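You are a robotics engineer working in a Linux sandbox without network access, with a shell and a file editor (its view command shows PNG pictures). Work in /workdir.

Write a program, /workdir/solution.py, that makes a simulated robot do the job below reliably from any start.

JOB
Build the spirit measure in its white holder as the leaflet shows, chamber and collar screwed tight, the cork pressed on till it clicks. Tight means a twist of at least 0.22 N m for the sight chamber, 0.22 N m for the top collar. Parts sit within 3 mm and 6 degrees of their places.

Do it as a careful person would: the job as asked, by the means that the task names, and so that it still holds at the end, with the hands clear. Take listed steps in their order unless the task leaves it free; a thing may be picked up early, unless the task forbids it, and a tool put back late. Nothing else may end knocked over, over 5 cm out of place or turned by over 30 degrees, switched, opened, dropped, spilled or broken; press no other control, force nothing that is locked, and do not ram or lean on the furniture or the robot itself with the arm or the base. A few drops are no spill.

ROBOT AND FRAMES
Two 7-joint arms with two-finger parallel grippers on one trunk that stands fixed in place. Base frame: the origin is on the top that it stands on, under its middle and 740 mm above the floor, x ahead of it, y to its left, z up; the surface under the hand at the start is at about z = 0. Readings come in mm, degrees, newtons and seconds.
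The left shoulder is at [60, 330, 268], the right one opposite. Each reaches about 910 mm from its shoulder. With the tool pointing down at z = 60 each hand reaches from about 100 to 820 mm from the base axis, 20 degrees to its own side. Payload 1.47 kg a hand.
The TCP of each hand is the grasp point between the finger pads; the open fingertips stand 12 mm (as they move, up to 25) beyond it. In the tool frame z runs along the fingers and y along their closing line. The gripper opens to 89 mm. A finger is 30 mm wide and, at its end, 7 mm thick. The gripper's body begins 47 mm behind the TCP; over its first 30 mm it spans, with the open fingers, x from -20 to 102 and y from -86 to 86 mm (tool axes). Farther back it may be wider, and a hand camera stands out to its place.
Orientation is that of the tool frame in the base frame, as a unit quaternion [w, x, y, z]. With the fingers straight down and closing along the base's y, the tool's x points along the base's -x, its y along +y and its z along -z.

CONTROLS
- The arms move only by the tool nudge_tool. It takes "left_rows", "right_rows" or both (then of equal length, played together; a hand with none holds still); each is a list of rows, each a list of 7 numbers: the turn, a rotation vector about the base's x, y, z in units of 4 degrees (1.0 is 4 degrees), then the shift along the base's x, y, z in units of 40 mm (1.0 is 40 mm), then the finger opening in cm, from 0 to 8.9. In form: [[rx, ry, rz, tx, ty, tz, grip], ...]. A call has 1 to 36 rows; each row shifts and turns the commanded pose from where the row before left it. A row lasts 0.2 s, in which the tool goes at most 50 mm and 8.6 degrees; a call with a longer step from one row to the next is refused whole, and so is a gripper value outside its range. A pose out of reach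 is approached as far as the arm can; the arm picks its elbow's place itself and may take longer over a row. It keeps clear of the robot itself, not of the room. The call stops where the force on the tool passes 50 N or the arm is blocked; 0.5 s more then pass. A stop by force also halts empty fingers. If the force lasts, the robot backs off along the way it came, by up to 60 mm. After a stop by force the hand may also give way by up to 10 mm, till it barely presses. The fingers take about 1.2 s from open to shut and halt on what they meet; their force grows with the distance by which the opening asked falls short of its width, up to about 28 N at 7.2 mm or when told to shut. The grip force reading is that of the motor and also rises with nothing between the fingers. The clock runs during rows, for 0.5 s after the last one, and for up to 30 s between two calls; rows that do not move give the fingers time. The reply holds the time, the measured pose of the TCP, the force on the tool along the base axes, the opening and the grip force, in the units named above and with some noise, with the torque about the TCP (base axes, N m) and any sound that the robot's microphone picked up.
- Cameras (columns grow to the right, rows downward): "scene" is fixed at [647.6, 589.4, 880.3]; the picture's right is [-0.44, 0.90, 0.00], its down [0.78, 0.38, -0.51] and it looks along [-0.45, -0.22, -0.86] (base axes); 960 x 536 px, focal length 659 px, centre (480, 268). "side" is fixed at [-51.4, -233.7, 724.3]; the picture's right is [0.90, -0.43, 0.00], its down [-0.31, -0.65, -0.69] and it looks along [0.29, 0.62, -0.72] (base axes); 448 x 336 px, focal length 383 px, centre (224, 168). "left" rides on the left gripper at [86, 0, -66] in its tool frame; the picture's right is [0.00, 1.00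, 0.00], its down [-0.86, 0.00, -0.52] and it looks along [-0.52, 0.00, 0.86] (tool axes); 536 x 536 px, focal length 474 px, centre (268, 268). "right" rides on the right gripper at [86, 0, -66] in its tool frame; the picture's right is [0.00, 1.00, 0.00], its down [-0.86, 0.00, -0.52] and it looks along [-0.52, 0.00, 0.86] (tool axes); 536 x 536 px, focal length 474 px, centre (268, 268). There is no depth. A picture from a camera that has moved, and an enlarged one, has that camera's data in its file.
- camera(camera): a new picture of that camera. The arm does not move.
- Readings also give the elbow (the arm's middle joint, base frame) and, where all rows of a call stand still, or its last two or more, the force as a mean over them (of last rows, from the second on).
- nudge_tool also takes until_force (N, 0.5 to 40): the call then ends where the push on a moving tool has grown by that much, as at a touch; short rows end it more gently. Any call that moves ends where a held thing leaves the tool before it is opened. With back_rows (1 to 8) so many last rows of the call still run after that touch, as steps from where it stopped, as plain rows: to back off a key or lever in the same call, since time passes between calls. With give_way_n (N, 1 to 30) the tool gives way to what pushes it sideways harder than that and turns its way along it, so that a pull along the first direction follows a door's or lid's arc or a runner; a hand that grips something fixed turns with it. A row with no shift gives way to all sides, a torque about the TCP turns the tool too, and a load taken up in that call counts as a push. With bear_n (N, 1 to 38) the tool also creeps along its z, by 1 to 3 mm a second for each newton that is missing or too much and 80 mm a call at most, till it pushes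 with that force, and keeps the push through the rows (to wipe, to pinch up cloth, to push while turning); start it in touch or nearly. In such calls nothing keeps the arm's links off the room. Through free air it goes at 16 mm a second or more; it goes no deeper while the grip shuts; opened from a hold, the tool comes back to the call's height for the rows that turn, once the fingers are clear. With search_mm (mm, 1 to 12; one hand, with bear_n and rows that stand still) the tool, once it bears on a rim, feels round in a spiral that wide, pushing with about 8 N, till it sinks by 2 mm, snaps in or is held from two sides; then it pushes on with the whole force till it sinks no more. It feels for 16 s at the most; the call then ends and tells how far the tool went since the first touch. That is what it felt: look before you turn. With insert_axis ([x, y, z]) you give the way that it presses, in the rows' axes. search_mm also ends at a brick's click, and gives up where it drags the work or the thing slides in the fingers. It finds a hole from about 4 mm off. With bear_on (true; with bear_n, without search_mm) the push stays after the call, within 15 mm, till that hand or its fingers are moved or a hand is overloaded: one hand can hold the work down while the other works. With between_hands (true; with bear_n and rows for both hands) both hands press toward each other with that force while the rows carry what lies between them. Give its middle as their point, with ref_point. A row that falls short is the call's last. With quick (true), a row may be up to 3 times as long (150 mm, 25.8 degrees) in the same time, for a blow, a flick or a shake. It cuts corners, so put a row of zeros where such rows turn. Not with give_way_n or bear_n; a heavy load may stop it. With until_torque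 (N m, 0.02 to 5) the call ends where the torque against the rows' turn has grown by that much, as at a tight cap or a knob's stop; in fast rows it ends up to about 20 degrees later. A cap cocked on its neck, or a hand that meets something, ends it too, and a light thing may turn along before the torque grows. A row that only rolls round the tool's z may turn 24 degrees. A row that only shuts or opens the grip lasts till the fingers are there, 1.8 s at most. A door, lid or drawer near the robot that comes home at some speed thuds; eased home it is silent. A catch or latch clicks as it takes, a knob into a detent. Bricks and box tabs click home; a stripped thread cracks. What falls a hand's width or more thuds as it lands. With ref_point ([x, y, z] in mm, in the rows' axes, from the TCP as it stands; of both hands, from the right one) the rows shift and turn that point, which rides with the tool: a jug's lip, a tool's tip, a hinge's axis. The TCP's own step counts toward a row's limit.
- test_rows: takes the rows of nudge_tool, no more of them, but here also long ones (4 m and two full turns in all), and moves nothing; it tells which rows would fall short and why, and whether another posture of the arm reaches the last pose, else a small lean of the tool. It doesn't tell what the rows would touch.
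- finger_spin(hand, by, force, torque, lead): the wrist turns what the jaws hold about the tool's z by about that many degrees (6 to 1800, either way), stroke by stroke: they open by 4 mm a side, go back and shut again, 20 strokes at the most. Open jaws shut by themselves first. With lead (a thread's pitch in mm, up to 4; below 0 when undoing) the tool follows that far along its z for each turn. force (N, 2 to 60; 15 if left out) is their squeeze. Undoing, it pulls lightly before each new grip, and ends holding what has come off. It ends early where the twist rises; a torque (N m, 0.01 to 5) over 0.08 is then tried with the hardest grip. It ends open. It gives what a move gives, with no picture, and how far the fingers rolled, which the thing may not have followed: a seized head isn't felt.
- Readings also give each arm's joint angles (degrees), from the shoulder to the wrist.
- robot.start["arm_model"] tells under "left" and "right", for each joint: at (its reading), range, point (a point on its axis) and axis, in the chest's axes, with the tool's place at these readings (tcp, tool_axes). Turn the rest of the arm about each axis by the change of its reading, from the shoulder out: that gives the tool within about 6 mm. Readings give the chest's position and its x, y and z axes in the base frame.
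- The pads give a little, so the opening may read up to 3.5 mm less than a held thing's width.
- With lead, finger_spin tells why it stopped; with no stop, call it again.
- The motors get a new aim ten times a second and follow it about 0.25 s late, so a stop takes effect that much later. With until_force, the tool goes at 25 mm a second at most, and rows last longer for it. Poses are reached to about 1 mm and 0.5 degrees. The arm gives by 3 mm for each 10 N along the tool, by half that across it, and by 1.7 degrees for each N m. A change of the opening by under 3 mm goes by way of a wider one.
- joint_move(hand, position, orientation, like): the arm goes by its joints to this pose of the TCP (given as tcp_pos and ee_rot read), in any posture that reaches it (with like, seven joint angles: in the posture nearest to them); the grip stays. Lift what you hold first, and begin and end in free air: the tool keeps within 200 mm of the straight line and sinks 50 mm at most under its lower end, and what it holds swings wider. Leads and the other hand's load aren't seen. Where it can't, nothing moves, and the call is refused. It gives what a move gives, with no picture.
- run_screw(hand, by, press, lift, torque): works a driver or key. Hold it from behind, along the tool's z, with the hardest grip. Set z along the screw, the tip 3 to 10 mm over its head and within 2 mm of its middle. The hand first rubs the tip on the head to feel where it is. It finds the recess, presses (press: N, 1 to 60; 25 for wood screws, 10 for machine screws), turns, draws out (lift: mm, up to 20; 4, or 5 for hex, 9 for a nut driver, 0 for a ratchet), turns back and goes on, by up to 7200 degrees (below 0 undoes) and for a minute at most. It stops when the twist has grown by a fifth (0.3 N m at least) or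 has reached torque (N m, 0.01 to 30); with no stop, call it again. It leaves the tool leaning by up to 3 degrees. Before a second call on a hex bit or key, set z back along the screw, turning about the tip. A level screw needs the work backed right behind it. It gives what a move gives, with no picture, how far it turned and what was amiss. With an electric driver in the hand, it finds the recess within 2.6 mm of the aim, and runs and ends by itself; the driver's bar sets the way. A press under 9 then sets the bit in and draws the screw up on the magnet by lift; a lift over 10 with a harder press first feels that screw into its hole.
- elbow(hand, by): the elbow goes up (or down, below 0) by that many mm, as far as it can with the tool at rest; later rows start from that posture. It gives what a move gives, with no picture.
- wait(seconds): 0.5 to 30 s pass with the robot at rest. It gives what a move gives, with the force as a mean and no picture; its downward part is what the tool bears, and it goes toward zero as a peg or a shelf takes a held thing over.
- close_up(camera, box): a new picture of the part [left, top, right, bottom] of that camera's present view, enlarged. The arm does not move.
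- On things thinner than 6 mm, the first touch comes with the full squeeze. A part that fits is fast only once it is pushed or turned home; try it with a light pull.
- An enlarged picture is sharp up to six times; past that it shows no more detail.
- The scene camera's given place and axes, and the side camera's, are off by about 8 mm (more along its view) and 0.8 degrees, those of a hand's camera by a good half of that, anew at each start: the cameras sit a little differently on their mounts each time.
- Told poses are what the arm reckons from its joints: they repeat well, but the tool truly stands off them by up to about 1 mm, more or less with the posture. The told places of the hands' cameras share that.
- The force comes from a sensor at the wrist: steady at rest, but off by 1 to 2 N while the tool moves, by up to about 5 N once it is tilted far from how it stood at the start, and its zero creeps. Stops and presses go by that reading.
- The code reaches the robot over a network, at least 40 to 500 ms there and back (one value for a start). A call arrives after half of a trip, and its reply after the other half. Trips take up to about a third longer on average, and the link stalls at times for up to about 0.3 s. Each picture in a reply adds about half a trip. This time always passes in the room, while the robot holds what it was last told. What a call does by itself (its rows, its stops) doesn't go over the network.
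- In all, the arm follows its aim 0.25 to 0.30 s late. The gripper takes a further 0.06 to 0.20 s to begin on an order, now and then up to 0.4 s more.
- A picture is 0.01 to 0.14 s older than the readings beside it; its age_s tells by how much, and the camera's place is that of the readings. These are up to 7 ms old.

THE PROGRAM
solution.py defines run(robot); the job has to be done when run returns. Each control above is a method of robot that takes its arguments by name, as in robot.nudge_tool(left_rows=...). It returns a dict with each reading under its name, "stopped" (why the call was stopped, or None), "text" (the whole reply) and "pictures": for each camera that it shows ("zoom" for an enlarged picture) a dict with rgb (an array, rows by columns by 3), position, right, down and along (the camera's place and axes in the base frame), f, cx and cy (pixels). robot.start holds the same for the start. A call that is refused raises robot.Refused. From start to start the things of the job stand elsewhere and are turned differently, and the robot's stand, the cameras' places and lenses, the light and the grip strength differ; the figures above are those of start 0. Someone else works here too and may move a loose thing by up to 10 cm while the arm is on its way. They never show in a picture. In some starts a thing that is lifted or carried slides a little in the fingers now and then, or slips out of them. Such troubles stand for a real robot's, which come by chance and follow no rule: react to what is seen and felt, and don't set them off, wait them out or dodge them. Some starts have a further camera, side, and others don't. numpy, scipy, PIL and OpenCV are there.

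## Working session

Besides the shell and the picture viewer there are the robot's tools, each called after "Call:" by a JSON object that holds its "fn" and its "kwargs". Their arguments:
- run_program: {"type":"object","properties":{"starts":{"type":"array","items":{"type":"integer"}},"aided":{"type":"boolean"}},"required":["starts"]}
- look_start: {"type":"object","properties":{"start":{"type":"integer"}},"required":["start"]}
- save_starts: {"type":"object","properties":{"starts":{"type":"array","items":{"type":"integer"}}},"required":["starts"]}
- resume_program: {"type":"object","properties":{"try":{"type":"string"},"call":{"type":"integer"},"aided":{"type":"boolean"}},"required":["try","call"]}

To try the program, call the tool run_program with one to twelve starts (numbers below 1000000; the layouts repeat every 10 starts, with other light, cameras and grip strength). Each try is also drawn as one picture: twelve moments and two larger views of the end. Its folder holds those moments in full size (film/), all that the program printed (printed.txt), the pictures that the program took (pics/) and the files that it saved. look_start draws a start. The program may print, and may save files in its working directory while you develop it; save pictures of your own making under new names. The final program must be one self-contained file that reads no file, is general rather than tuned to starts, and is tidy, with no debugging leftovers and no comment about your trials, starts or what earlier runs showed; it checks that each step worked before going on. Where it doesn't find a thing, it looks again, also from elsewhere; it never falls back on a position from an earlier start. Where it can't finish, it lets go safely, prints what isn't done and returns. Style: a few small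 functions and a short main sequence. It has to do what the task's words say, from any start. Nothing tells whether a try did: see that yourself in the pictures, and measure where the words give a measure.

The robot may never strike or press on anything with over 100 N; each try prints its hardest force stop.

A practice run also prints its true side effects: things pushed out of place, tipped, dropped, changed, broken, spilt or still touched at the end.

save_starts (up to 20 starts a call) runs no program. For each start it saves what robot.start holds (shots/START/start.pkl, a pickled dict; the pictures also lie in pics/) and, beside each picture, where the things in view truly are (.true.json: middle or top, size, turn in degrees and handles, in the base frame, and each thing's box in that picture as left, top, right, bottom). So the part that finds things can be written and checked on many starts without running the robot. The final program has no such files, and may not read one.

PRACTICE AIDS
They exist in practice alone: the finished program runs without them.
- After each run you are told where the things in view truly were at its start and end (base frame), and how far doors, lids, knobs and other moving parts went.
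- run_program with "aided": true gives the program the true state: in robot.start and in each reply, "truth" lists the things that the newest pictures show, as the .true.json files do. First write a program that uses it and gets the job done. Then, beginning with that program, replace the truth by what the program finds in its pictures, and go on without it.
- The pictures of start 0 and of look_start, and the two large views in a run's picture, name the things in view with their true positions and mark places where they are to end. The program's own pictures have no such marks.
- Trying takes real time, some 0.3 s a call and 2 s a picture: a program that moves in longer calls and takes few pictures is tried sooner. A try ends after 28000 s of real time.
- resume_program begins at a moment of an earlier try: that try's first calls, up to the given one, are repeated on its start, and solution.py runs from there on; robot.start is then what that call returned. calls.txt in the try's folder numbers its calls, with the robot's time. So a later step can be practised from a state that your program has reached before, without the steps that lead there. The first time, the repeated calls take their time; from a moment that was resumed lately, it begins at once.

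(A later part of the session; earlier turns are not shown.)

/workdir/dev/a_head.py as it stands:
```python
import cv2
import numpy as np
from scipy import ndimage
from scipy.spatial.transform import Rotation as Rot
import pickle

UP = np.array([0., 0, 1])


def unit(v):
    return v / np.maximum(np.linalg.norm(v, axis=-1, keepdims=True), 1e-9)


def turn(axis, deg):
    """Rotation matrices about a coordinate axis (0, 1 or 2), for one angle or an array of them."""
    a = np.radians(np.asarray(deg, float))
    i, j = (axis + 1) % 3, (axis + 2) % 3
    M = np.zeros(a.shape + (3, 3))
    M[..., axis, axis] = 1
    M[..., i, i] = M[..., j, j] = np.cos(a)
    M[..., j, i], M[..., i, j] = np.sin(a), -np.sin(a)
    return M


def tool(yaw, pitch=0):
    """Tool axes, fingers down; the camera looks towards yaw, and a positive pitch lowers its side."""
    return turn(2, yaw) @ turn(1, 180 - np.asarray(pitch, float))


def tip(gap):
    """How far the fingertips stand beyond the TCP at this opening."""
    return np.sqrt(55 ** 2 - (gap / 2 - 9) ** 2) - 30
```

```bash
cd /workdir; ls; ls src runs runs/010_start1; wc -l src/*.py; cat runs/010_start1/printed.txt | head -150
```

```text
an
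dev
pics
runs
shots
solution.py
src
start0
tools
runs:
002_start1
003_start1
004_start1
005_start9
006_start1
007_start1
008_start1
009_start1
010_start1

runs/010_start1:
calls.txt
film
film.png
log.pkl
noise.pkl
pics
printed.txt
solution.py
v001.jpg
v002.jpg
v003.jpg
v004.jpg
v005.jpg
v006.jpg
v007.jpg
v008.jpg
v009.jpg
v010.jpg
v011.jpg
v012.jpg
v013.jpg
v014.jpg
v015.jpg
v016.jpg
v017.jpg
v018.jpg

src:
a_head.py
b_shapes.py
c_arm.py
d_room.py
e_hand.py
f_eye.py
x_phys.py
y1.py
y2.py
   53 src/a_head.py
   98 src/b_shapes.py
   92 src/c_arm.py
   24 src/d_room.py
  113 src/e_hand.py
  131 src/f_eye.py
   93 src/x_phys.py
   18 src/y1.py
   22 src/y2.py
  644 total
  2.8 joint_move {} p=[ 517.5 -284.2  347.2] lean=1.0 yaw=-90 gap=88.8 g=0.0 F=[-0.1 -0.2  0.1] T=[ 0.04 -0.03  0.  ] q=[ 12.  -4.  -6. 101.  -1.  82. -83.] like [  4.  -4.   2. 102.  -1.  82. -84.]  
  5.8 joint_move {} p=[ 331.  -519.6  400.6] lean=0.0 yaw=180 gap=88.8 g=0.1 F=[-0.1  0.1  0. ] T=[-0.01 -0.02 -0.01] q=[-33. -26.  -1. 114.  -1.  93. -34.] like [-35. -27.  -0. 114.  -0.  93. -35.]  
  7.1 wait {'seconds': 0.5} p=[ 331.  -519.6  400.4] lean=0.0 yaw=180 gap=88.8 g=0.1 F=[0.1 0.  0. ] T=[ 0.    0.01 -0.01]   
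  8.9 joint_move {} p=[239.6 623.1 184.9] lean=0.3 yaw=-30 gap=88.8 g=0.1 F=[-0.3  0.3  0. ] T=[-0.06 -0.05 -0.01] q=[-58. -21.   0. 146.  -0.  56.  91.] like [-59. -22.  -0. 146.   0.  56.  91.]  
  10.8 joint_move {} p=[298.7 459.9 106.4] lean=0.2 yaw=-60 gap=88.8 g=0.0 F=[-0.1  0.  -0.2] T=[-0.01 -0.01  0.  ] q=[-30. -29.   2. 166.   1.  43.  91.] like [-29. -29.   1. 166.   1.  43.  91.]  
  11.9 nudge_tool {} p=[299.4 460.1 110.9] lean=0.3 yaw=-60 gap=88.8 g=0.0 F=[-0.6  0.2 -0.3] T=[-0.04 -0.09  0.  ]   
  13.6 nudge_tool {} p=[299.8 456.8 108.6] lean=0.3 yaw=-60 gap=88.8 g=0.0 F=[0.1 0.2 0. ] T=[-0.03  0.02 -0.01]   
  15.4 nudge_tool {} p=[306.9 466.2 102. ] lean=0.1 yaw=-60 gap=88.8 g=0.0 F=[-0.2  0.4 -0.3] T=[-0.05 -0.06  0.  ]   
  17.4 nudge_tool {} p=[291.1 456.2 106.9] lean=0.3 yaw=-60 gap=88.8 g=0.1 F=[-0.1  0.   0.2] T=[ 0.   -0.02 -0.01]   
  19.1 nudge_tool {} p=[284.7 458.5  99.1] lean=0.1 yaw=-60 gap=88.8 g=0.0 F=[ 0.1  0.2 -0.2] T=[-0.03  0.01  0.01]   
  20.7 nudge_tool {} p=[294.5 457.1 105.1] lean=0.3 yaw=-60 gap=88.8 g=0.2 F=[-0.1  0.  -0.1] T=[-0.02 -0.02 -0.01]   
  22.4 nudge_tool {} p=[300.8 467.2 105.9] lean=0.1 yaw=-60 gap=88.8 g=0.1 F=[ 0.  -0.1 -0.2] T=[ 0.01 -0.02  0.  ]   
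  24.1 nudge_tool {} p=[307.6 456.8 109.4] lean=0.3 yaw=-60 gap=88.8 g=0.0 F=[-0.3  0.3 -0.2] T=[-0.05 -0.04 -0.01]   
  25.9 nudge_tool {} p=[300.  460.3 106. ] lean=0.1 yaw=-60 gap=88.8 g=0.0 F=[-0.2  0.1  0. ] T=[-0.01 -0.02  0.  ]   
  27.7 nudge_tool {} p=[298.3 460.1 107.1] lean=0.3 yaw=-60 gap=88.8 g=0.1 F=[-0.1  0.1 -0.4] T=[-0.01 -0.01  0.  ]   
  29.4 nudge_tool {} p=[298.4 460.1 107.1] lean=0.3 yaw=-60 gap=88.8 g=0.1 F=[-0.3  0.2 -0.2] T=[-0.04 -0.04  0.01]   
  31.2 nudge_tool {} p=[299.3 460.1 106.9] lean=0.3 yaw=-60 gap=88.8 g=0.0 F=[-0.2  0.2 -0.3] T=[-0.04 -0.04 -0.01]   
  33.0 nudge_tool {} p=[299.3 460.2 107. ] lean=0.3 yaw=-60 gap=88.8 g=0.0 F=[-0.1  0.1 -0.1] T=[-0.02 -0.02 -0.01]   
  34.8 nudge_tool {} p=[298.5 460.5 116.2] lean=0.3 yaw=-60 gap=88.8 g=0.1 F=[-0.6  0.1 -0.5] T=[-0.01 -0.07  0.  ]   
  36.5 nudge_tool {} p=[299.1 460.3 106.2] lean=0.2 yaw=-60 gap=88.8 g=0.1 F=[ 0.2 -0.1 -0.1] T=[0.02 0.03 0.  ]   
  38.3 nudge_tool {} p=[298.5 459.8 117. ] lean=0.3 yaw=-60 gap=88.8 g=0.1 F=[ 0.   0.2 -0.1] T=[-0.04  0.01 -0.01]   
  40.6 nudge_tool {} p=[298.8 460.  117. ] lean=0.3 yaw=-60 gap=56.0 g=0.1 F=[-0.2  0.3 -0.1] T=[-0.04 -0.03 -0.01]   
  42.4 joint_move {} p=[214.1 597.3 103.1] lean=0.3 yaw=-15 gap=56.0 g=0.1 F=[-0.2  0.2 -0.2] T=[-0.03 -0.04 -0.01] q=[-59. -19.  -1. 159.  -0.  40. 105.] like [-60. -19.  -0. 159.  -0.  40. 105.]  
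   pic at [130.8 619.  168.5] minus tcp-derived [-0.02 -0.74 -0.28] rot [ 0.22 -0.03 -0.24] aim err [0.1  0.3  0.13]
FIT seal v1 match 0.75 p=[213.46 597.82  18.25] moved=[-0.54  0.52  0.25] lean=0.0 yaw=-0.0
  47.0 nudge_tool {'until_force': 4} p=[213.  597.8  43.5] lean=0.2 yaw=-15 gap=56.0 g=0.1 F=[ 0.1  0.1 -0.3] T=[-0.03  0.01  0.  ]   
  48.5 nudge_tool {} p=[213.  597.7  43.6] lean=0.2 yaw=-15 gap=36.4 g=1.2 F=[-0.3  0.3  0.1] T=[-0.05 -0.04  0.01]   
  50.0 wait {'seconds': 0.5} p=[213.  597.7  43.6] lean=0.2 yaw=-15 gap=37.6 g=3.8 F=[-0.2  0.  -0.1] T=[-0.01 -0.05  0.  ]   
   pic at [130.1 620.2 109. ] minus tcp-derived [ 0.38  0.04 -0.27] rot [ 0.09 -0.02 -0.01] aim err [-0.46 -0.12  0.09]
  52.1 nudge_tool {} p=[213.  597.8  47.2] lean=0.2 yaw=-15 gap=36.0 g=0.7 F=[-0.1  0.3  1.2] T=[-0.02 -0.01  0.  ]   
  53.2 nudge_tool {} p=[213.1 597.6  48.3] lean=0.2 yaw=-15 gap=36.0 g=0.5 F=[-0.1  0.   1.5] T=[-0.06 -0.02 -0.01]  stopped in row 1 (left hand): the held thing left the tool; the commanded pose is now the measured one stopped in row 1 (left hand): the held thing left the tool; the commanded pose is now the measured one
   pic at [129.9 620.  113.9] minus tcp-derived [ 0.06 -0.11 -0.08] rot [ 0.07 -0.   -0.03] aim err [0. 0. 0.]
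  55.3 nudge_tool {} p=[213.  597.4  43.9] lean=0.2 yaw=-15 gap=36.0 g=0.5 F=[-0.6 -0.8  0.2] T=[-0.05  0.01 -0.02]   
  56.8 nudge_tool {} p=[213.2 597.7  43.9] lean=0.3 yaw=-15 gap=56.0 g=0.2 F=[ 0.1  0.2 -0.3] T=[-0.03  0.03 -0.01]   
  58.1 nudge_tool {} p=[213.6 598.6  73.6] lean=0.2 yaw=-15 gap=56.0 g=0.0 F=[-0.2  0.3  0. ] T=[-0.03 -0.04 -0.01]   
   pic at [130.5 620.5 138.7] minus tcp-derived [ 0.17 -0.61 -0.57] rot [ 0.04 -0.01 -0.  ] aim err [0.14 0.78 0.09]
FIT seal v4 match 0.31 p=[214.98 599.38  17.99] moved=[ 0.98  2.08 -0.01] lean=0.0 yaw=0.0
  61.0 nudge_tool {'until_force': 4} p=[214.8 600.3  43.1] lean=0.2 yaw=-15 gap=56.0 g=0.1 F=[ 0.   0.1 -0.3] T=[-0.03  0.   -0.01]   
  62.7 nudge_tool {} p=[214.8 600.3  43.2] lean=0.3 yaw=-15 gap=34.0 g=0.0 F=[-0.1  0.2 -0.2] T=[-0.04 -0.02 -0.01]   
  64.2 wait {'seconds': 0.5} p=[214.8 600.3  43.2] lean=0.3 yaw=-15 gap=34.0 g=0.0 F=[-0.1  0.  -0.2] T=[ 0.   -0.02  0.  ]   
   pic at [131.7 622.6 108.7] minus tcp-derived [ 0.13 -0.23 -0.2 ] rot [ 0.14  0.01 -0.01] aim err [-0.18  0.92 -0.05]
  66.3 nudge_tool {} p=[214.8 600.3  47. ] lean=0.2 yaw=-15 gap=34.0 g=0.1 F=[-0.1  0.1 -0.2] T=[-0.03  0.   -0.01]   
  68.1 nudge_tool {} p=[215.  600.4  58.2] lean=0.2 yaw=-15 gap=34.0 g=0.0 F=[-0.2  0.1 -0.3] T=[-0.01 -0.03 -0.01]   
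   pic at [132.  622.5 123.5] minus tcp-derived [ 0.25 -0.42 -0.38] rot [ 0.03  0.01 -0.01] aim err [ 0.02  1.02 -0.05]
  70.7 nudge_tool {} p=[215.1 600.2  43.8] lean=0.2 yaw=-15 gap=34.0 g=0.0 F=[-0.2  0.2 -0.2] T=[-0.04 -0.03 -0.01]   
  72.2 nudge_tool {} p=[215.1 600.2  43.9] lean=0.2 yaw=-15 gap=56.0 g=0.1 F=[-0.1  0.  -0.2] T=[ 0.   -0.01 -0.01]   
  73.6 nudge_tool {} p=[214.9 599.5  73.4] lean=0.2 yaw=-15 gap=56.0 g=0.1 F=[ 0.   0.2 -0.4] T=[-0.02 -0.01 -0.01]   
   pic at [131.9 621.8 138.9] minus tcp-derived [ 0.25 -0.21 -0.19] rot [0.03 0.01 0.01] aim err [-0.08  0.12  0.15]
FIT seal v7 match 0.28 p=[215.27 599.29  17.96] moved=[ 1.27  1.99 -0.04] lean=0.0 yaw=0.0
  76.6 nudge_tool {'until_force': 4} p=[215.2 599.8  40.1] lean=0.2 yaw=-15 gap=56.0 g=0.0 F=[ 0.1  0.2 -0.2] T=[-0.02  0.02  0.  ]   
  78.1 nudge_tool {} p=[215.1 599.6  41. ] lean=0.2 yaw=-15 gap=36.8 g=2.0 F=[-0.2 -0.9  1.8] T=[-0.06  0.02  0.  ]   
  79.5 wait {'seconds': 0.5} p=[215.1 599.6  41. ] lean=0.2 yaw=-15 gap=36.8 g=1.5 F=[-0.3 -0.8  1.9] T=[-0.04  0.    0.01]   
   pic at [131.9 622.2 106.3] minus tcp-derived [-0.    0.01 -0.42] rot [ 0.06 -0.07 -0.  ] aim err [-0.17  0.31  0.78]
  81.7 nudge_tool {} p=[214.9 599.7  42.8] lean=0.2 yaw=-15 gap=36.0 g=0.0 F=[ 0.  -0.1 -0.5] T=[0. 0. 0.]   
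  83.4 nudge_tool {} p=[215.3 599.9  56. ] lean=0.2 yaw=-15 gap=36.0 g=0.0 F=[0.  0.2 0.2] T=[-0.03 -0.01  0.  ]   
   pic at [132.  622.2 121.5] minus tcp-derived [-0.06 -0.19 -0.2 ] rot [0.05 0.02 0.  ] aim err [0.03 0.61 0.78]
  86.0 nudge_tool {} p=[215.  599.7  41. ] lean=0.2 yaw=-15 gap=36.0 g=0.4 F=[0.1 0.4 0.8] T=[-0.05  0.   -0.02]   
  87.6 nudge_tool {} p=[215.  599.6  40.9] lean=0.3 yaw=-15 gap=56.0 g=0.0 F=[-0.1  0.  -0.3] T=[-0.02 -0.01 -0.01]   
  89.0 nudge_tool {} p=[214.9 599.6  70.9] lean=0.2 yaw=-15 gap=56.0 g=0.2 F=[-0.2  0.3 -0.1] T=[-0.05 -0.02  0.  ]   
   pic at [131.8 621.9 136.2] minus tcp-derived [ 0.17 -0.2  -0.36] rot [ 0.04 -0.01  0.  ] aim err [-0.37  0.31  0.68]
FIT seal v10 match 0.25 p=[212.29 597.45  18.05] moved=[-1.71  0.15  0.05] lean=0.0 yaw=-0.0
  91.8 nudge_tool {'until_force': 4} p=[211.6 597.8  40.6] lean=0.3 yaw=-15 gap=56.0 g=0.1 F=[-0.1  0.4 -0.1] T=[-0.06 -0.02 -0.01]   
  93.8 nudge_tool {} p=[212.  598.2  41.2] lean=0.2 yaw=-15 gap=36.0 g=4.1 F=[0.2 1.3 1.9] T=[-0.06 -0.02  0.02]   
  95.2 wait {'seconds': 0.5} p=[212.  598.2  41.2] lean=0.2 yaw=-15 gap=36.0 g=4.4 F=[0.6 1.8 2.4] T=[-0.03 -0.02  0.01]   
   pic at [128.7 620.5 106.7] minus tcp-derived [-0.02 -0.15 -0.17] rot [ 0.04 -0.   -0.08] aim err [-0.29  0.75  0.89]
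  97.3 nudge_tool {} p=[212.4 597.6  43.2] lean=0.2 yaw=-15 gap=34.0 g=0.0 F=[-0.2  0.3  0. ] T=[-0.05 -0.02  0.  ]   
  99.2 nudge_tool {} p=[212.4 597.7  55.2] lean=0.2 yaw=-15 gap=34.0 g=0.0 F=[0.1 0.3 0. ] T=[-0.06  0.02  0.  ]   
   pic at [128.9 620.1 120.6] minus tcp-derived [-0.25 -0.1  -0.29] rot [0.03 0.02 0.  ] aim err [ 0.11  0.25 -0.11]
  101.7 nudge_tool {} p=[212.2 598.3  42.4] lean=0.3 yaw=-15 gap=34.4 g=0.6 F=[-0.5 -0.3  4.3] T=[-0.14  0.05 -0.01]   
  103.6 nudge_tool {} p=[212.2 598.2  42.4] lean=0.3 yaw=-15 gap=56.4 g=0.0 F=[-0.1  0.3  0. ] T=[-0.04  0.    0.  ]   
  105.0 nudge_tool {} p=[212.2 597.8  70.2] lean=0.3 yaw=-15 gap=56.4 g=0.0 F=[ 0.   0.4 -0.3] T=[-0.06  0.01  0.  ]   
   pic at [129.1 620.2 136.2] minus tcp-derived [ 0.12 -0.19  0.3 ] rot [0.06 0.03 0.01] aim err [-0.09  0.35 -0.11]
FIT seal v13 match 0.26 p=[215.99 598.32  17.99] moved=[ 1.99  1.02 -0.01] lean=0.0 yaw=0.0
  107.9 nudge_tool {'until_force': 4} p=[215.4 598.3  43.4] lean=0.3 yaw=-15 gap=56.4 g=0.1 F=[ 0.   0.3 -0.1] T=[-0.05  0.   -0.01]   
  109.4 nudge_tool {} p=[215.3 598.7  43.8] lean=0.3 yaw=-15 gap=31.2 g=0.0 F=[-0.1  0.   0.8] T=[-0.05  0.03 -0.01]   
  110.9 wait {'seconds': 0.5} p=[215.3 598.7  43.8] lean=0.3 yaw=-15 gap=31.2 g=0.3 F=[ 0.  -0.3  0.5] T=[-0.03  0.03  0.  ]   
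   pic at [132.2 621.2 109.3] minus tcp-derived [ 0.05 -0.18 -0.26] rot [ 0.1  -0.04 -0.11] aim err [-0.69  0.38  0.55]
  113.1 nudge_tool {} p=[215.3 599.   47. ] lean=0.2 yaw=-15 gap=31.2 g=0.0 F=[-0.1  0.2 -0.2] T=[-0.04 -0.02 -0.01]   
  114.9 nudge_tool {} p=[215.7 598.9  58.1] lean=0.3 yaw=-15 gap=31.2 g=0.2 F=[-0.1  0.5  0.1] T=[-0.07 -0.01 -0.01]   
   pic at [132.6 621.4 123.9] minus tcp-derived [ 0.08 -0.16  0.08] rot [ 0.12 -0.08 -0.12] aim err [-0.29  0.58 -0.15]
  117.4 nudge_tool {} p=[216.  599.   44.1] lean=0.3 yaw=-15 gap=31.2 g=0.0 F=[ 0.7 -0.3  1.2] T=[-0.07  0.    0.01]   
  119.0 nudge_tool {} p=[215.7 599.   44. ] lean=0.3 yaw=-15 gap=56.4 g=0.0 F=[-0.1  0.3 -0.3] T=[-0.04 -0.01 -0.01]   
  120.3 nudge_tool {} p=[215.7 599.3  73.5] lean=0.3 yaw=-15 gap=56.4 g=0.2 F=[ 0.2  0.3 -0.6] T=[-0.04  0.03 -0.01]   
   pic at [132.8 621.8 139.2] minus tcp-derived [ 0.32 -0.13  0.01] rot [ 0.09 -0.09 -0.07] aim err [-0.29  0.98  0.25]
FIT seal v16 match 0.27 p=[215.35 597.94  17.99] moved=[ 1.35  0.64 -0.01] lean=0.0 yaw=0.0
  123.3 nudge_tool {'until_force': 4} p=[214.9 598.6  43.2] lean=0.3 yaw=-15 gap=56.4 g=0.0 F=[-0.2  0.1  0.1] T=[-0.03 -0.03 -0.01]   
  124.8 nudge_tool {} p=[214.8 598.5  43.3] lean=0.3 yaw=-15 gap=37.2 g=0.1 F=[ 0.2  0.2 -0.2] T=[-0.04  0.04  0.  ]   
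  126.2 wait {'seconds': 0.5} p=[214.9 598.6  43.3] lean=0.3 yaw=-15 gap=37.2 g=0.1 F=[-0.2  0.4  0.1] T=[-0.06 -0.03 -0.01]   
   pic at [131.8 620.7 108.7] minus tcp-derived [ 0.07 -0.58 -0.33] rot [ 0.17 -0.19 -0.09] aim err [-0.45  0.66  0.05]
  128.4 nudge_tool {} p=[214.9 598.4  46.7] lean=0.3 yaw=-15 gap=37.2 g=0.1 F=[ 0.1  0.2 -0.3] T=[-0.03  0.02 -0.02]   
  130.2 nudge_tool {} p=[214.8 598.   57.9] lean=0.3 yaw=-15 gap=37.2 g=0.0 F=[-0.3  0.5 -0.1] T=[-0.08 -0.04 -0.01]   
   pic at [131.6 620.5 123.7] minus tcp-derived [-0.03 -0.19  0.08] rot [ 0.05 -0.06 -0.09] aim err [-0.55  0.06 -0.35]
  132.8 nudge_tool {} p=[215.  598.6  44.1] lean=0.3 yaw=-15 gap=37.2 g=0.0 F=[0.2 0.4 0.1] T=[-0.06  0.02  0.  ]   
  134.4 nudge_tool {} p=[214.9 598.3  44. ] lean=0.2 yaw=-15 gap=56.4 g=0.1 F=[0.  0.2 0. ] T=[-0.03  0.01  0.  ]   
  135.8 nudge_tool {} p=[214.7 598.4  73.9] lean=0.3 yaw=-15 gap=56.4 g=0.0 F=[ 0.1  0.4 -0.4] T=[-0.06  0.01 -0.02]   
```

```bash
cd /workdir; cat src/a_head.py src/b_shapes.py src/c_arm.py
```

```text
"""Builds the spirit measure in its holder with the left arm and its hand camera. Lengths in mm, angles in degrees."""
from itertools import product

import cv2
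import numpy as np
from scipy import ndimage
from scipy.spatial import cKDTree
from scipy.spatial.transform import Rotation as Rot

UP = np.array([0., 0, 1])
norm = np.linalg.norm


class Trouble(Exception):
    """A step did not go as it should."""


def unit(v):
    return v / np.maximum(norm(v, axis=-1, keepdims=True), 1e-9)


def turn(axis, deg):
    """Rotation matrices about a coordinate axis (0, 1 or 2), for one angle or an array of them."""
    a = np.radians(np.asarray(deg, float))
    i, j = (axis + 1) % 3, (axis + 2) % 3
    M = np.zeros(a.shape + (3, 3))
    M[..., axis, axis] = 1
    M[..., i, i] = M[..., j, j] = np.cos(a)
    M[..., j, i], M[..., i, j] = np.sin(a), -np.sin(a)
    return M


def spin(vector):
    return Rot.from_rotvec(vector, degrees=True).as_matrix()


def heading(v):
    return np.degrees(np.arctan2(v[1], v[0]))


def lean(R):
    """The angle between a frame's z and the vertical."""
    return np.degrees(np.arccos(np.clip(R[..., 2, 2], -1, 1)))


def grid(*axes):
    return np.stack(np.meshgrid(*axes, indexing='ij'), -1).reshape(-1, len(axes)).astype(float)


def short(have, want):
    """A cost that grows from 0 to 1 as a margin shrinks from what is wanted to nothing."""
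    return np.maximum(0, 1 - have / want) ** 2


# ---------------------------------------------------------------- the things of the job

class Shape:
    """A solid made of an outline of (radius, height) turned about z, and of boxes between two corners."""

    def __init__(self, outline=(), boxes=(), bands=(), clear=False):
        self.outline, self.boxes, self.clear = np.reshape(outline, (-1, 2)), np.sort(np.reshape(boxes, (-1, 2, 3)), 1), clear
        self.circles = np.vstack([self.outline, np.reshape(bands, (-1, 2))])
        self.section = np.zeros((300, 100), np.uint8)
        if len(outline):
            cv2.fillPoly(self.section, [np.round((self.outline + [0, 2]) * 4).astype(np.int32)], 1)
            self.section = cv2.erode(self.section, np.ones((3, 3)))
        self.rims = self.edges(np.array([300., 0, 0]), 2)[0]
        P = grid(*(np.arange(a + .6, b, 2.1) for a, b in zip(self.rims.min(0), self.rims.max(0))))
        self.cloud = P[self.inside(P)]
        self.middle, self.height = self.cloud.mean(0), self.rims[:, 2].max()
        self.size = 2 * norm(self.rims - self.middle, axis=1).max()

    def inside(self, P):
        r, z = np.minimum(np.hypot(P[..., 0], P[..., 1]) * 4 + .5, 99), np.clip(P[..., 2] * 4 + 8.5, 0, 299)
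        hit = self.section[z.astype(int), r.astype(int)] > 0
        for low, high in self.boxes:
            hit |= np.all((P > low + .2) & (P < high - .2), -1)
        return hit

    def edges(self, eye, pace):
        """Points on the rims, creases and side contours as seen from eye, and the edges' directions there."""
        P, T, lines = [], [], []
        for r, z in self.circles[self.circles[:, 0] > 0]:
            ring = turn(2, np.linspace(0, 360, int(6.3 * r / pace) + 3, endpoint=False))
            P.append(r * ring[..., 0] + z * UP)
            T.append(ring[..., 1])
        for (r, z), (r2, z2) in zip(self.outline[:-1], self.outline[1:]):
            if z2 - z > 2.5 and r > 0:
                aside = np.degrees(np.arccos(np.clip((r + (r2 - r) / (z2 - z) * (eye[2] - z)) / norm(eye[:2]), -1, 1)))
                lines += [(r * u + z * UP, r2 * u + z2 * UP) for u in turn(2, heading(eye) + aside * np.array([1, -1]))[..., 0]]
        for box, axis, i, j in product(self.boxes, range(3), (0, 1), (0, 1)):
            lines.append([box[np.roll([k, i, j], axis), [0, 1, 2]] for k in (0, 1)])
        for a, b in lines:
            n = int(norm(b - a) / pace) + 1
            P.append(a + (np.arange(n)[:, None] + .5) / n * (b - a))
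            T.append(np.tile(unit(b - a), (n, 1)))
        return np.vstack(P), np.vstack(T)


class Thing:
    """A shape at a pose. A part is gripped between the heights in hold, and ends with its foot at the height seat."""

    def __init__(self, name, shape, colour=None, width=0., hold=(0, 0), squeeze=8., seat=0., R=np.eye(3), p=None):
        self.name, self.shape, self.colour, self.R, self.p = name, shape, colour, R, p
        self.width, self.hold, self.squeeze, self.seat = width, hold, squeeze, seat

    def world(self, P):
        return P @ self.R.T + self.p

    def local(self, P):
        return (P - self.p) @ self.R

    @property
    def middle(self):
        return self.world(self.shape.middle)


def washer(outer, inner, height, bevel):
    return Shape([(inner + bevel, 0), (outer - .4, 0), (outer, .4), (outer, height - .4), (outer - .4, height),
                  (inner + bevel, height), (inner, height - bevel), (inner, bevel)])


def make_holder():
    half = [[(5.1, 13, 6), (29.8, 33.8, 18.9)], [(-29.8, 13, 6), (-5.1, 33.8, 18.9)],
            [(13.1, 5.1, 6), (29.8, 13, 18.9)], [(-11.5, 49.5, 0), (11.5, 71.7, 3.2)]]
    whole = [[(-39.5, -49.5, 0), (39.5, 49.5, 6)], [(-29.8, -13, 6), (-13.1, 13, 18.9)]]
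    return Thing('holder', Shape(boxes=np.vstack([whole, half, np.multiply(half, [1, -1, 1])])), 'white')


def make_parts():
    """The parts in the leaflet's order."""
    body = Shape([(0, 0), (11, 0), (12, 1), (12, 14), (10.8, 14), (10.8, 27), (19, 30), (19, 40), (14.4, 40), (14.4, 58.4),
                  (12.8, 60), (9.8, 60), (8.6, 58.8), (8.6, 45), (0, 45)],
                 [[(-3.2, -38.8, 0), (3.2, 38.8, 7.2)], [(0, -3.2, 0), (31.8, 3.2, 7.2)]])
    spring = Shape([(5.7, 0), (7.5, 0), (7.5, 26), (5.7, 26)])
    plunger = Shape([(0, 0), (3, 0), (4, 1.2), (4, 20), (9, 20), (9, 31.2), (2.9, 33), (2.9, 48.5), (1.8, 50), (0, 50)])
    chamber = Shape([(15.1, 0), (19.1, 0), (19.1, 50), (14.4, 50), (14.4, 66.4), (12.8, 68), (10.5, 68), (10.5, 46), (15.1, 46)],
                    bands=[(19.2, 2), (19.2, 3.6), (19.2, 45), (19.2, 46.6)], clear=True)
    collar = Shape([(15.5, 0), (20, 0), (20, 19), (19, 20), (7, 20), (7, 52), (5.5, 54), (0, 54), (0, 16), (15.5, 16)])
    cork = Shape([(7.5, 0), (13, 0), (10.85, 26), (7.5, 26)])
    seal = washer(19.6, 15.05, 6, .8)
    return [Thing('valve body', body, 'grey', 28.8, (40, 60), 8, 6),
            Thing('spring', spring, 'grey', 15.5, (15, 26), 4, 51),
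            Thing('plunger', plunger, 'white', 18, (20, 31), 4, 57),
            Thing('lower seal', seal, 'red', 39.2, (-.5, 6), 3, 46),
            Thing('sight chamber', chamber, 'grey', 38.2, (28, 50), 8, 52),
            Thing('upper seal', seal, 'red', 39.2, (-.5, 6), 3, 102),
            Thing('top collar', collar, 'black', 40, (1.5, 19), 8, 108),
            Thing('size ring', washer(22, 7.6, 11, 1), 'blue', 44, (0, 11), 6, 128),
            Thing('cork', cork, 'brown', 25.3, (1.5, 26), 8, 139)]


# ---------------------------------------------------------------- the arm

def tool(yaw, pitch=0):
    """Tool axes, fingers down; the camera looks towards yaw, and a positive pitch lowers its side."""
    return turn(2, yaw) @ turn(1, 180 - np.asarray(pitch, float))


def tip(gap):
    """How far the fingertips stand beyond the TCP at this opening."""
    return np.sqrt(55 ** 2 - (gap / 2 - 9) ** 2) - 30


def retreat(R):
    """The way out of a grasp: up, and back along a leaning tool."""
    return unit(UP - R[:, 2])


def gripper(gap):
    """Spheres (x, y, z, radius) in the tool frame that cover the gripper at this opening."""
    y, z = gap / 2, tip(gap)
    half = [(x, y + 3.5, z - d, 3.5) for x in (-11.5, -4, 4, 11.5) for d in (3.5, 11, 20, 34)]
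    half += [(0, y + 6, z - 15, 7.5), (0, y + 6, z - 28, 7.5), (0, y + 11, z - 46, 13), (0, 42 + .39 * gap, -46 - .25 * gap, 13),
             (0, 24, -75, 30), (0, 15, -110, 37), (-42, 6, -90, 17), (-42, 6, -112, 17)]
    middle = [(87, 0, -80, 20), (55, 0, -105, 12), (0, 0, -150, 45), (0, 0, -200, 45), (0, 0, -247, 48)]
    return np.vstack([half, np.multiply(half, [1, -1, 1, 1]), middle])


class Arm:
    """Kinematics of one arm, from the model that the robot gives."""

    def __init__(self, start, side):
        model = start['arm_model'][side]
        self.range = np.array(model['range'])
        R, t, points, axes = np.eye(3), np.array(start['chest position'], float), [], []
        for p, a, at in zip(np.array(model['point']), unit(np.array(model['axis'])), model['at']):
            points.append(R @ p + t)
            axes.append(R @ a)
            R, t = R @ spin(-a * at), t + R @ (p - spin(-a * at) @ p)
        self.shoulder, self.upper, self.fore = points[1], points[3] - points[1], points[5] - points[3]
        self.hand, self.axes = R @ model['tcp'] + t - points[5], np.round(R @ np.array(model['tool_axes']).T)
        self.sign = np.round(np.sum(axes, axis=1))

    def frames(self, q):
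        """Shoulder axis, elbow, wrist, TCP and tool axes for joint angles q."""
        Rs = [np.eye(3)]
        for i in range(7):
            Rs.append(Rs[-1] @ turn(2 - i % 2, q[..., i] * self.sign[i]))
        elbow = self.shoulder + Rs[3] @ self.upper
        wrist = elbow + Rs[4] @ self.fore
        return Rs[1][..., 1], elbow, wrist, wrist + Rs[6] @ self.hand, Rs[7] @ self.axes

    def postures(self, p, R):
        """Joint angles that give this tool pose with the wrist unflipped, for each step of the last joint."""
        def slant(v):
            return np.degrees(np.arctan2(v[..., 0], v[..., 2]))
        q7, found = np.arange(-171., 172, 2), []
        R6 = R @ self.axes.T @ turn(2, -q7)
        d = p - R6 @ self.hand - self.shoulder
        a, b, span, d = norm(self.upper), norm(self.fore), norm(d, axis=1), unit(d)
        with np.errstate(invalid='ignore', divide='ignore'):
            q4 = np.degrees(np.arccos((span ** 2 - a * a - b * b) / (2 * a * b))) + slant(self.upper) - slant(self.fore)
            bend = q4 - slant(self.upper + turn(1, q4) @ self.fore)
            along = np.sum(d * R6[..., 1], 1, keepdims=True)
            across = unit(R6[..., 1] - along * d)
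            c = -along / np.tan(np.radians(bend))[:, None] / np.sqrt(1 - along ** 2)
            for side, k in product((1, -1), (1, -1)):
                e = c * across + side * np.sqrt(1 - c * c) * np.cross(d, across)
                R4 = np.stack([e, np.cross(d, e), d], -1) @ turn(1, bend)
                S, W = R4 @ turn(1, -q4), R4.transpose(0, 2, 1) @ R6
                q123 = np.degrees([np.arctan2(k * S[:, 1, 2], k * S[:, 0, 2]), k * np.arccos(S[:, 2, 2]),
                                   np.arctan2(k * S[:, 2, 1], -k * S[:, 2, 0])])
                q56 = np.degrees([np.arctan2(-W[:, 0, 1], W[:, 1, 1]), np.arctan2(-W[:, 2, 0], W[:, 2, 2])])
                found.append(np.vstack([q123, q4, q56, q7]).T * self.sign)
            q = np.vstack(found)
            return q[np.all((q > self.range[:, 0]) & (q < self.range[:, 1]), 1) & np.all(np.abs(q[:, [2, 4]]) < 100, 1)]

    def own_gap(self, q):
        """Room to spare between the hand and the arm's own column and shoulder."""
        side, _, wrist, p, R = self.frames(q)
        spots = np.array([[0, 0, 0], [0, 55, -60], [0, -55, -60], [86, 0, -66], [0, 0, -110], [0, 0, -170], [0, 0, -247]])
        P = np.concatenate([p[:, None] + spots @ R.transpose(0, 2, 1), wrist[:, None]], 1) - self.shoulder
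        column = norm(P * [1, 1, 0] + np.maximum(P, 0) * UP, axis=2)
        bulge = norm(P + 80 * side[:, None], axis=2) + 10
        return (np.minimum(column, bulge) - [100, 80, 80, 98, 130, 130, 130, 145]).min(1)

    def strain(self, q):
        """How awkward postures are: near a joint's end or the arm's own body, or with the elbow low or far aside."""
        room = np.minimum(q - self.range[:, 0], self.range[:, 1] - q)
        return (4 * short(room, np.array([25, 25, 25, 15, 20, 20, 25])).sum(1) + 4 * short(self.own_gap(q), 30)
                + short(self.frames(q)[1][:, 2] - 420, 100) + (q[:, [2, 4]] ** 2).sum(1) / 70 ** 2)
```

```bash
cd /workdir; cat src/d_room.py src/e_hand.py
```

```text
class Room:
    """What the arm must keep clear of: the known things, the robot's mast, and whatever is not free table."""

    CORNER, CELL, CELLS = np.array([-200., -300]), 4., (230, 330)

    def __init__(self):
        self.things, self.inland, self.cache = [], np.full(self.CELLS, -50.), (None, None)

    def at(self, chart, P):
        """Reads a chart of the table at the places P."""
        return ndimage.map_coordinates(chart, np.moveaxis((P[..., :2] - self.CORNER) / self.CELL, -1, 0), order=1, mode='nearest')

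    def gap(self, P, skip=None, table=True):
        """About how far the points P are from anything but the thing to skip."""
        z = P[..., 2]
        gap = np.maximum((z - 1.4 * self.at(self.inland, P)) / 1.72, z - 275)
        gap = np.minimum(gap, np.maximum(norm(P[..., :2], axis=-1) - np.where(z < 130, 85, 35), z - 900))
        clouds = [thing.world(thing.shape.cloud) for thing in self.things if thing is not skip and thing.p is not None]
        if clouds:
            tree = cKDTree(np.vstack(clouds), balanced_tree=False)
            gap = np.minimum(gap, tree.query(P, eps=.1, distance_upper_bound=110)[0] - 1.5)
        return np.minimum(gap, z) if table else gap


class Hand:
    """One arm's moves. While the hand holds a part, that part's pose follows the tool."""

    def __init__(self, robot, side, room):
        self.robot, self.side, self.room, self.arm = robot, side, room, Arm(robot.start, side)
        self.held, self.grip, self.barred = None, 89., []
        self.note(robot.start)
        self.aim = self.p, self.R

    def note(self, reply):
        def reading(name):
            return np.array(reply[f'{self.side}_{name}'], float)
        p, R = reading('tcp_pos'), Rot.from_quat(np.roll(reading('ee_rot'), -1)).as_matrix()
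        if self.held:
            self.held.p, self.held.R = p + R @ self.R.T @ (self.held.p - self.p), R @ self.R.T @ self.held.R
        self.p, self.R, self.q, self.gap = p, R, reading('joint angles'), float(reading('finger_gap'))
        self.force, self.torque = reading('contact_force'), reading('ft_torque')
        return reply

    def call(self, control, **args):
        return self.note(getattr(self.robot, control)(**args))

    def rows(self, p, R, pace):
        shift, roll = p - self.aim[0], Rot.from_matrix(R @ self.aim[1].T).as_rotvec(degrees=True)
        n = int(np.clip(np.ceil(max(norm(shift) / pace, norm(roll) / 6)), 1, 36))
        return {self.side + '_rows': [[*(roll / n / 4).tolist(), *(shift / n / 40).tolist(), self.grip / 10]] * n}

    def glide(self, p, R=None, pace=25., **options):
        """Moves in a straight line by pace mm a row; tells whether it got there without a stop."""
        R = self.aim[1] if R is None else R
        reply = self.call('nudge_tool', **self.rows(p, R, pace), **options)
        arrived = not reply['stopped'] and norm(self.p - p) < 4
        self.aim = (p, R) if arrived and not options.get('bear_n') else (self.p, self.R)
        return arrived

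    def reaches(self, p, R):
        return 'short' not in self.robot.test_rows(**self.rows(p, R, 25))['text']

    def jaws(self, opening):
        if opening != self.grip:
            self.grip = float(np.clip(opening, 0, 89))
            self.glide(self.aim[0])

    def spare(self, q):
        """The least distance from the room of the forearm, the gripper and what it holds, for each posture."""
        _, elbow, wrist, p, R = self.arm.frames(q)
        S = gripper(self.gap)
        if self.held:
            rims = self.held.shape.rims
            S = np.vstack([S, np.pad((self.held.world(rims[::len(rims) // 60 + 1]) - self.p) @ self.R, ((0, 0), (0, 1)))])
        links = np.stack([wrist, (2 * wrist + elbow) / 3, (wrist + 2 * elbow) / 3, elbow], 1)
        P = np.concatenate([p[:, None] + S[:, :3] @ R.transpose(0, 2, 1), links], 1)
        gaps = self.room.gap(P, self.held) - np.r_[S[:, 3], 70, 55, 60, 70]
        return np.minimum(gaps.min(1), self.arm.own_gap(q) + 25)

    def raised(self, q, by):
        p, R = self.arm.frames(q)[3:]
        high = self.arm.postures(p + by * retreat(R), R)
        return high[np.argmin(self.arm.strain(high) + np.abs(high - q).sum(1) / 30)] if by and len(high) else q

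    def route(self, goal):
        """Postures to pass on the way to goal, no higher than the room demands."""
        for a, b in sorted(product((0, 40, 90, 150, 230), repeat=2), key=sum):
            stops = self.raised(self.q, a), self.raised(goal, b), goal
            if self.spare(np.linspace(*stops[:2], 40)).min() > 14:
                return [stop for stop, go in zip(stops, (a, True, b)) if go]
        raise Trouble('no clear way for the arm')

    def travel(self, goal, p, R):
        """Goes by the joints to the tool pose p, R in the posture goal."""
        for stop in self.route(goal):
            legs = int(np.max(np.abs(stop - self.q) / [50, 40, 50, 40, 50, 50, 120])) + 1
            for q in np.linspace(self.q, stop, legs + 1)[1:]:
                pose = (p, R) if np.allclose(q, goal) else self.arm.frames(q)[3:]
                try:
                    reply = self.call('joint_move', hand=self.side, position=pose[0].tolist(), like=q.tolist(),
                                      orientation=np.roll(Rot.from_matrix(pose[1]).as_quat(), 1).tolist())
                except self.robot.Refused as why:
                    raise Trouble(f'the arm would not go: {why}')
                self.aim = (self.p, self.R) if reply['stopped'] else pose
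                if reply['stopped']:
                    raise Trouble(f"the arm was stopped: {reply['stopped']}")

    def rank(self, poses, costs, rise=0., gap=None, target=None):
        """Sorts tool poses, to be entered from rise mm away, by cost, room and ease; gives (index, posture to enter from)."""
        S, ranked = gripper(gap or self.gap), []
        P = np.array([[p + k * rise * retreat(R) + S[:, :3] @ R.T for k in (0, .12, .3, .6, 1)] for p, R in poses])
        room = (self.room.gap(P, target, table=False) - S[:, 3]).min((1, 2))
        room = np.minimum(room, (P[..., 2] - S[:, 3] + 10 * (S[:, 3] < 8)).min((1, 2)))
        for i in np.flatnonzero(room > 1):
            p, R = poses[i]
            low, high = self.arm.postures(p, R), self.arm.postures(p + rise * retreat(R), R)
            low, high = (q[self.arm.own_gap(q) > 0] for q in (low, high))
            if len(low) and len(high):
                cost = (self.arm.strain(low) + np.abs(high[:, None] - low).sum(2) / 80).min(1)
                cost += self.arm.strain(high) + np.abs(high - self.q).sum(1) / 400 + costs[i] + 8 * short(room[i], 14)
                ranked.append((cost.min(), i, high[cost.argmin()]))
        return [entry[1:] for entry in sorted(ranked, key=lambda entry: entry[0])]

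    def go(self, poses, costs=None, rise=0., gap=None, target=None):
        """Travels to rise mm above the best of these tool poses that the arm can enter; gives its index."""
        costs = np.zeros(len(poses)) if costs is None else costs
        for i, q in self.rank(poses, costs, rise, gap, target)[:8]:
            p, R = poses[i]
            try:
                self.travel(q, p + rise * retreat(R), R)
            except Trouble:
                continue
            if not rise or self.reaches(p, R):
                return i
        raise Trouble('the arm cannot get there')
```

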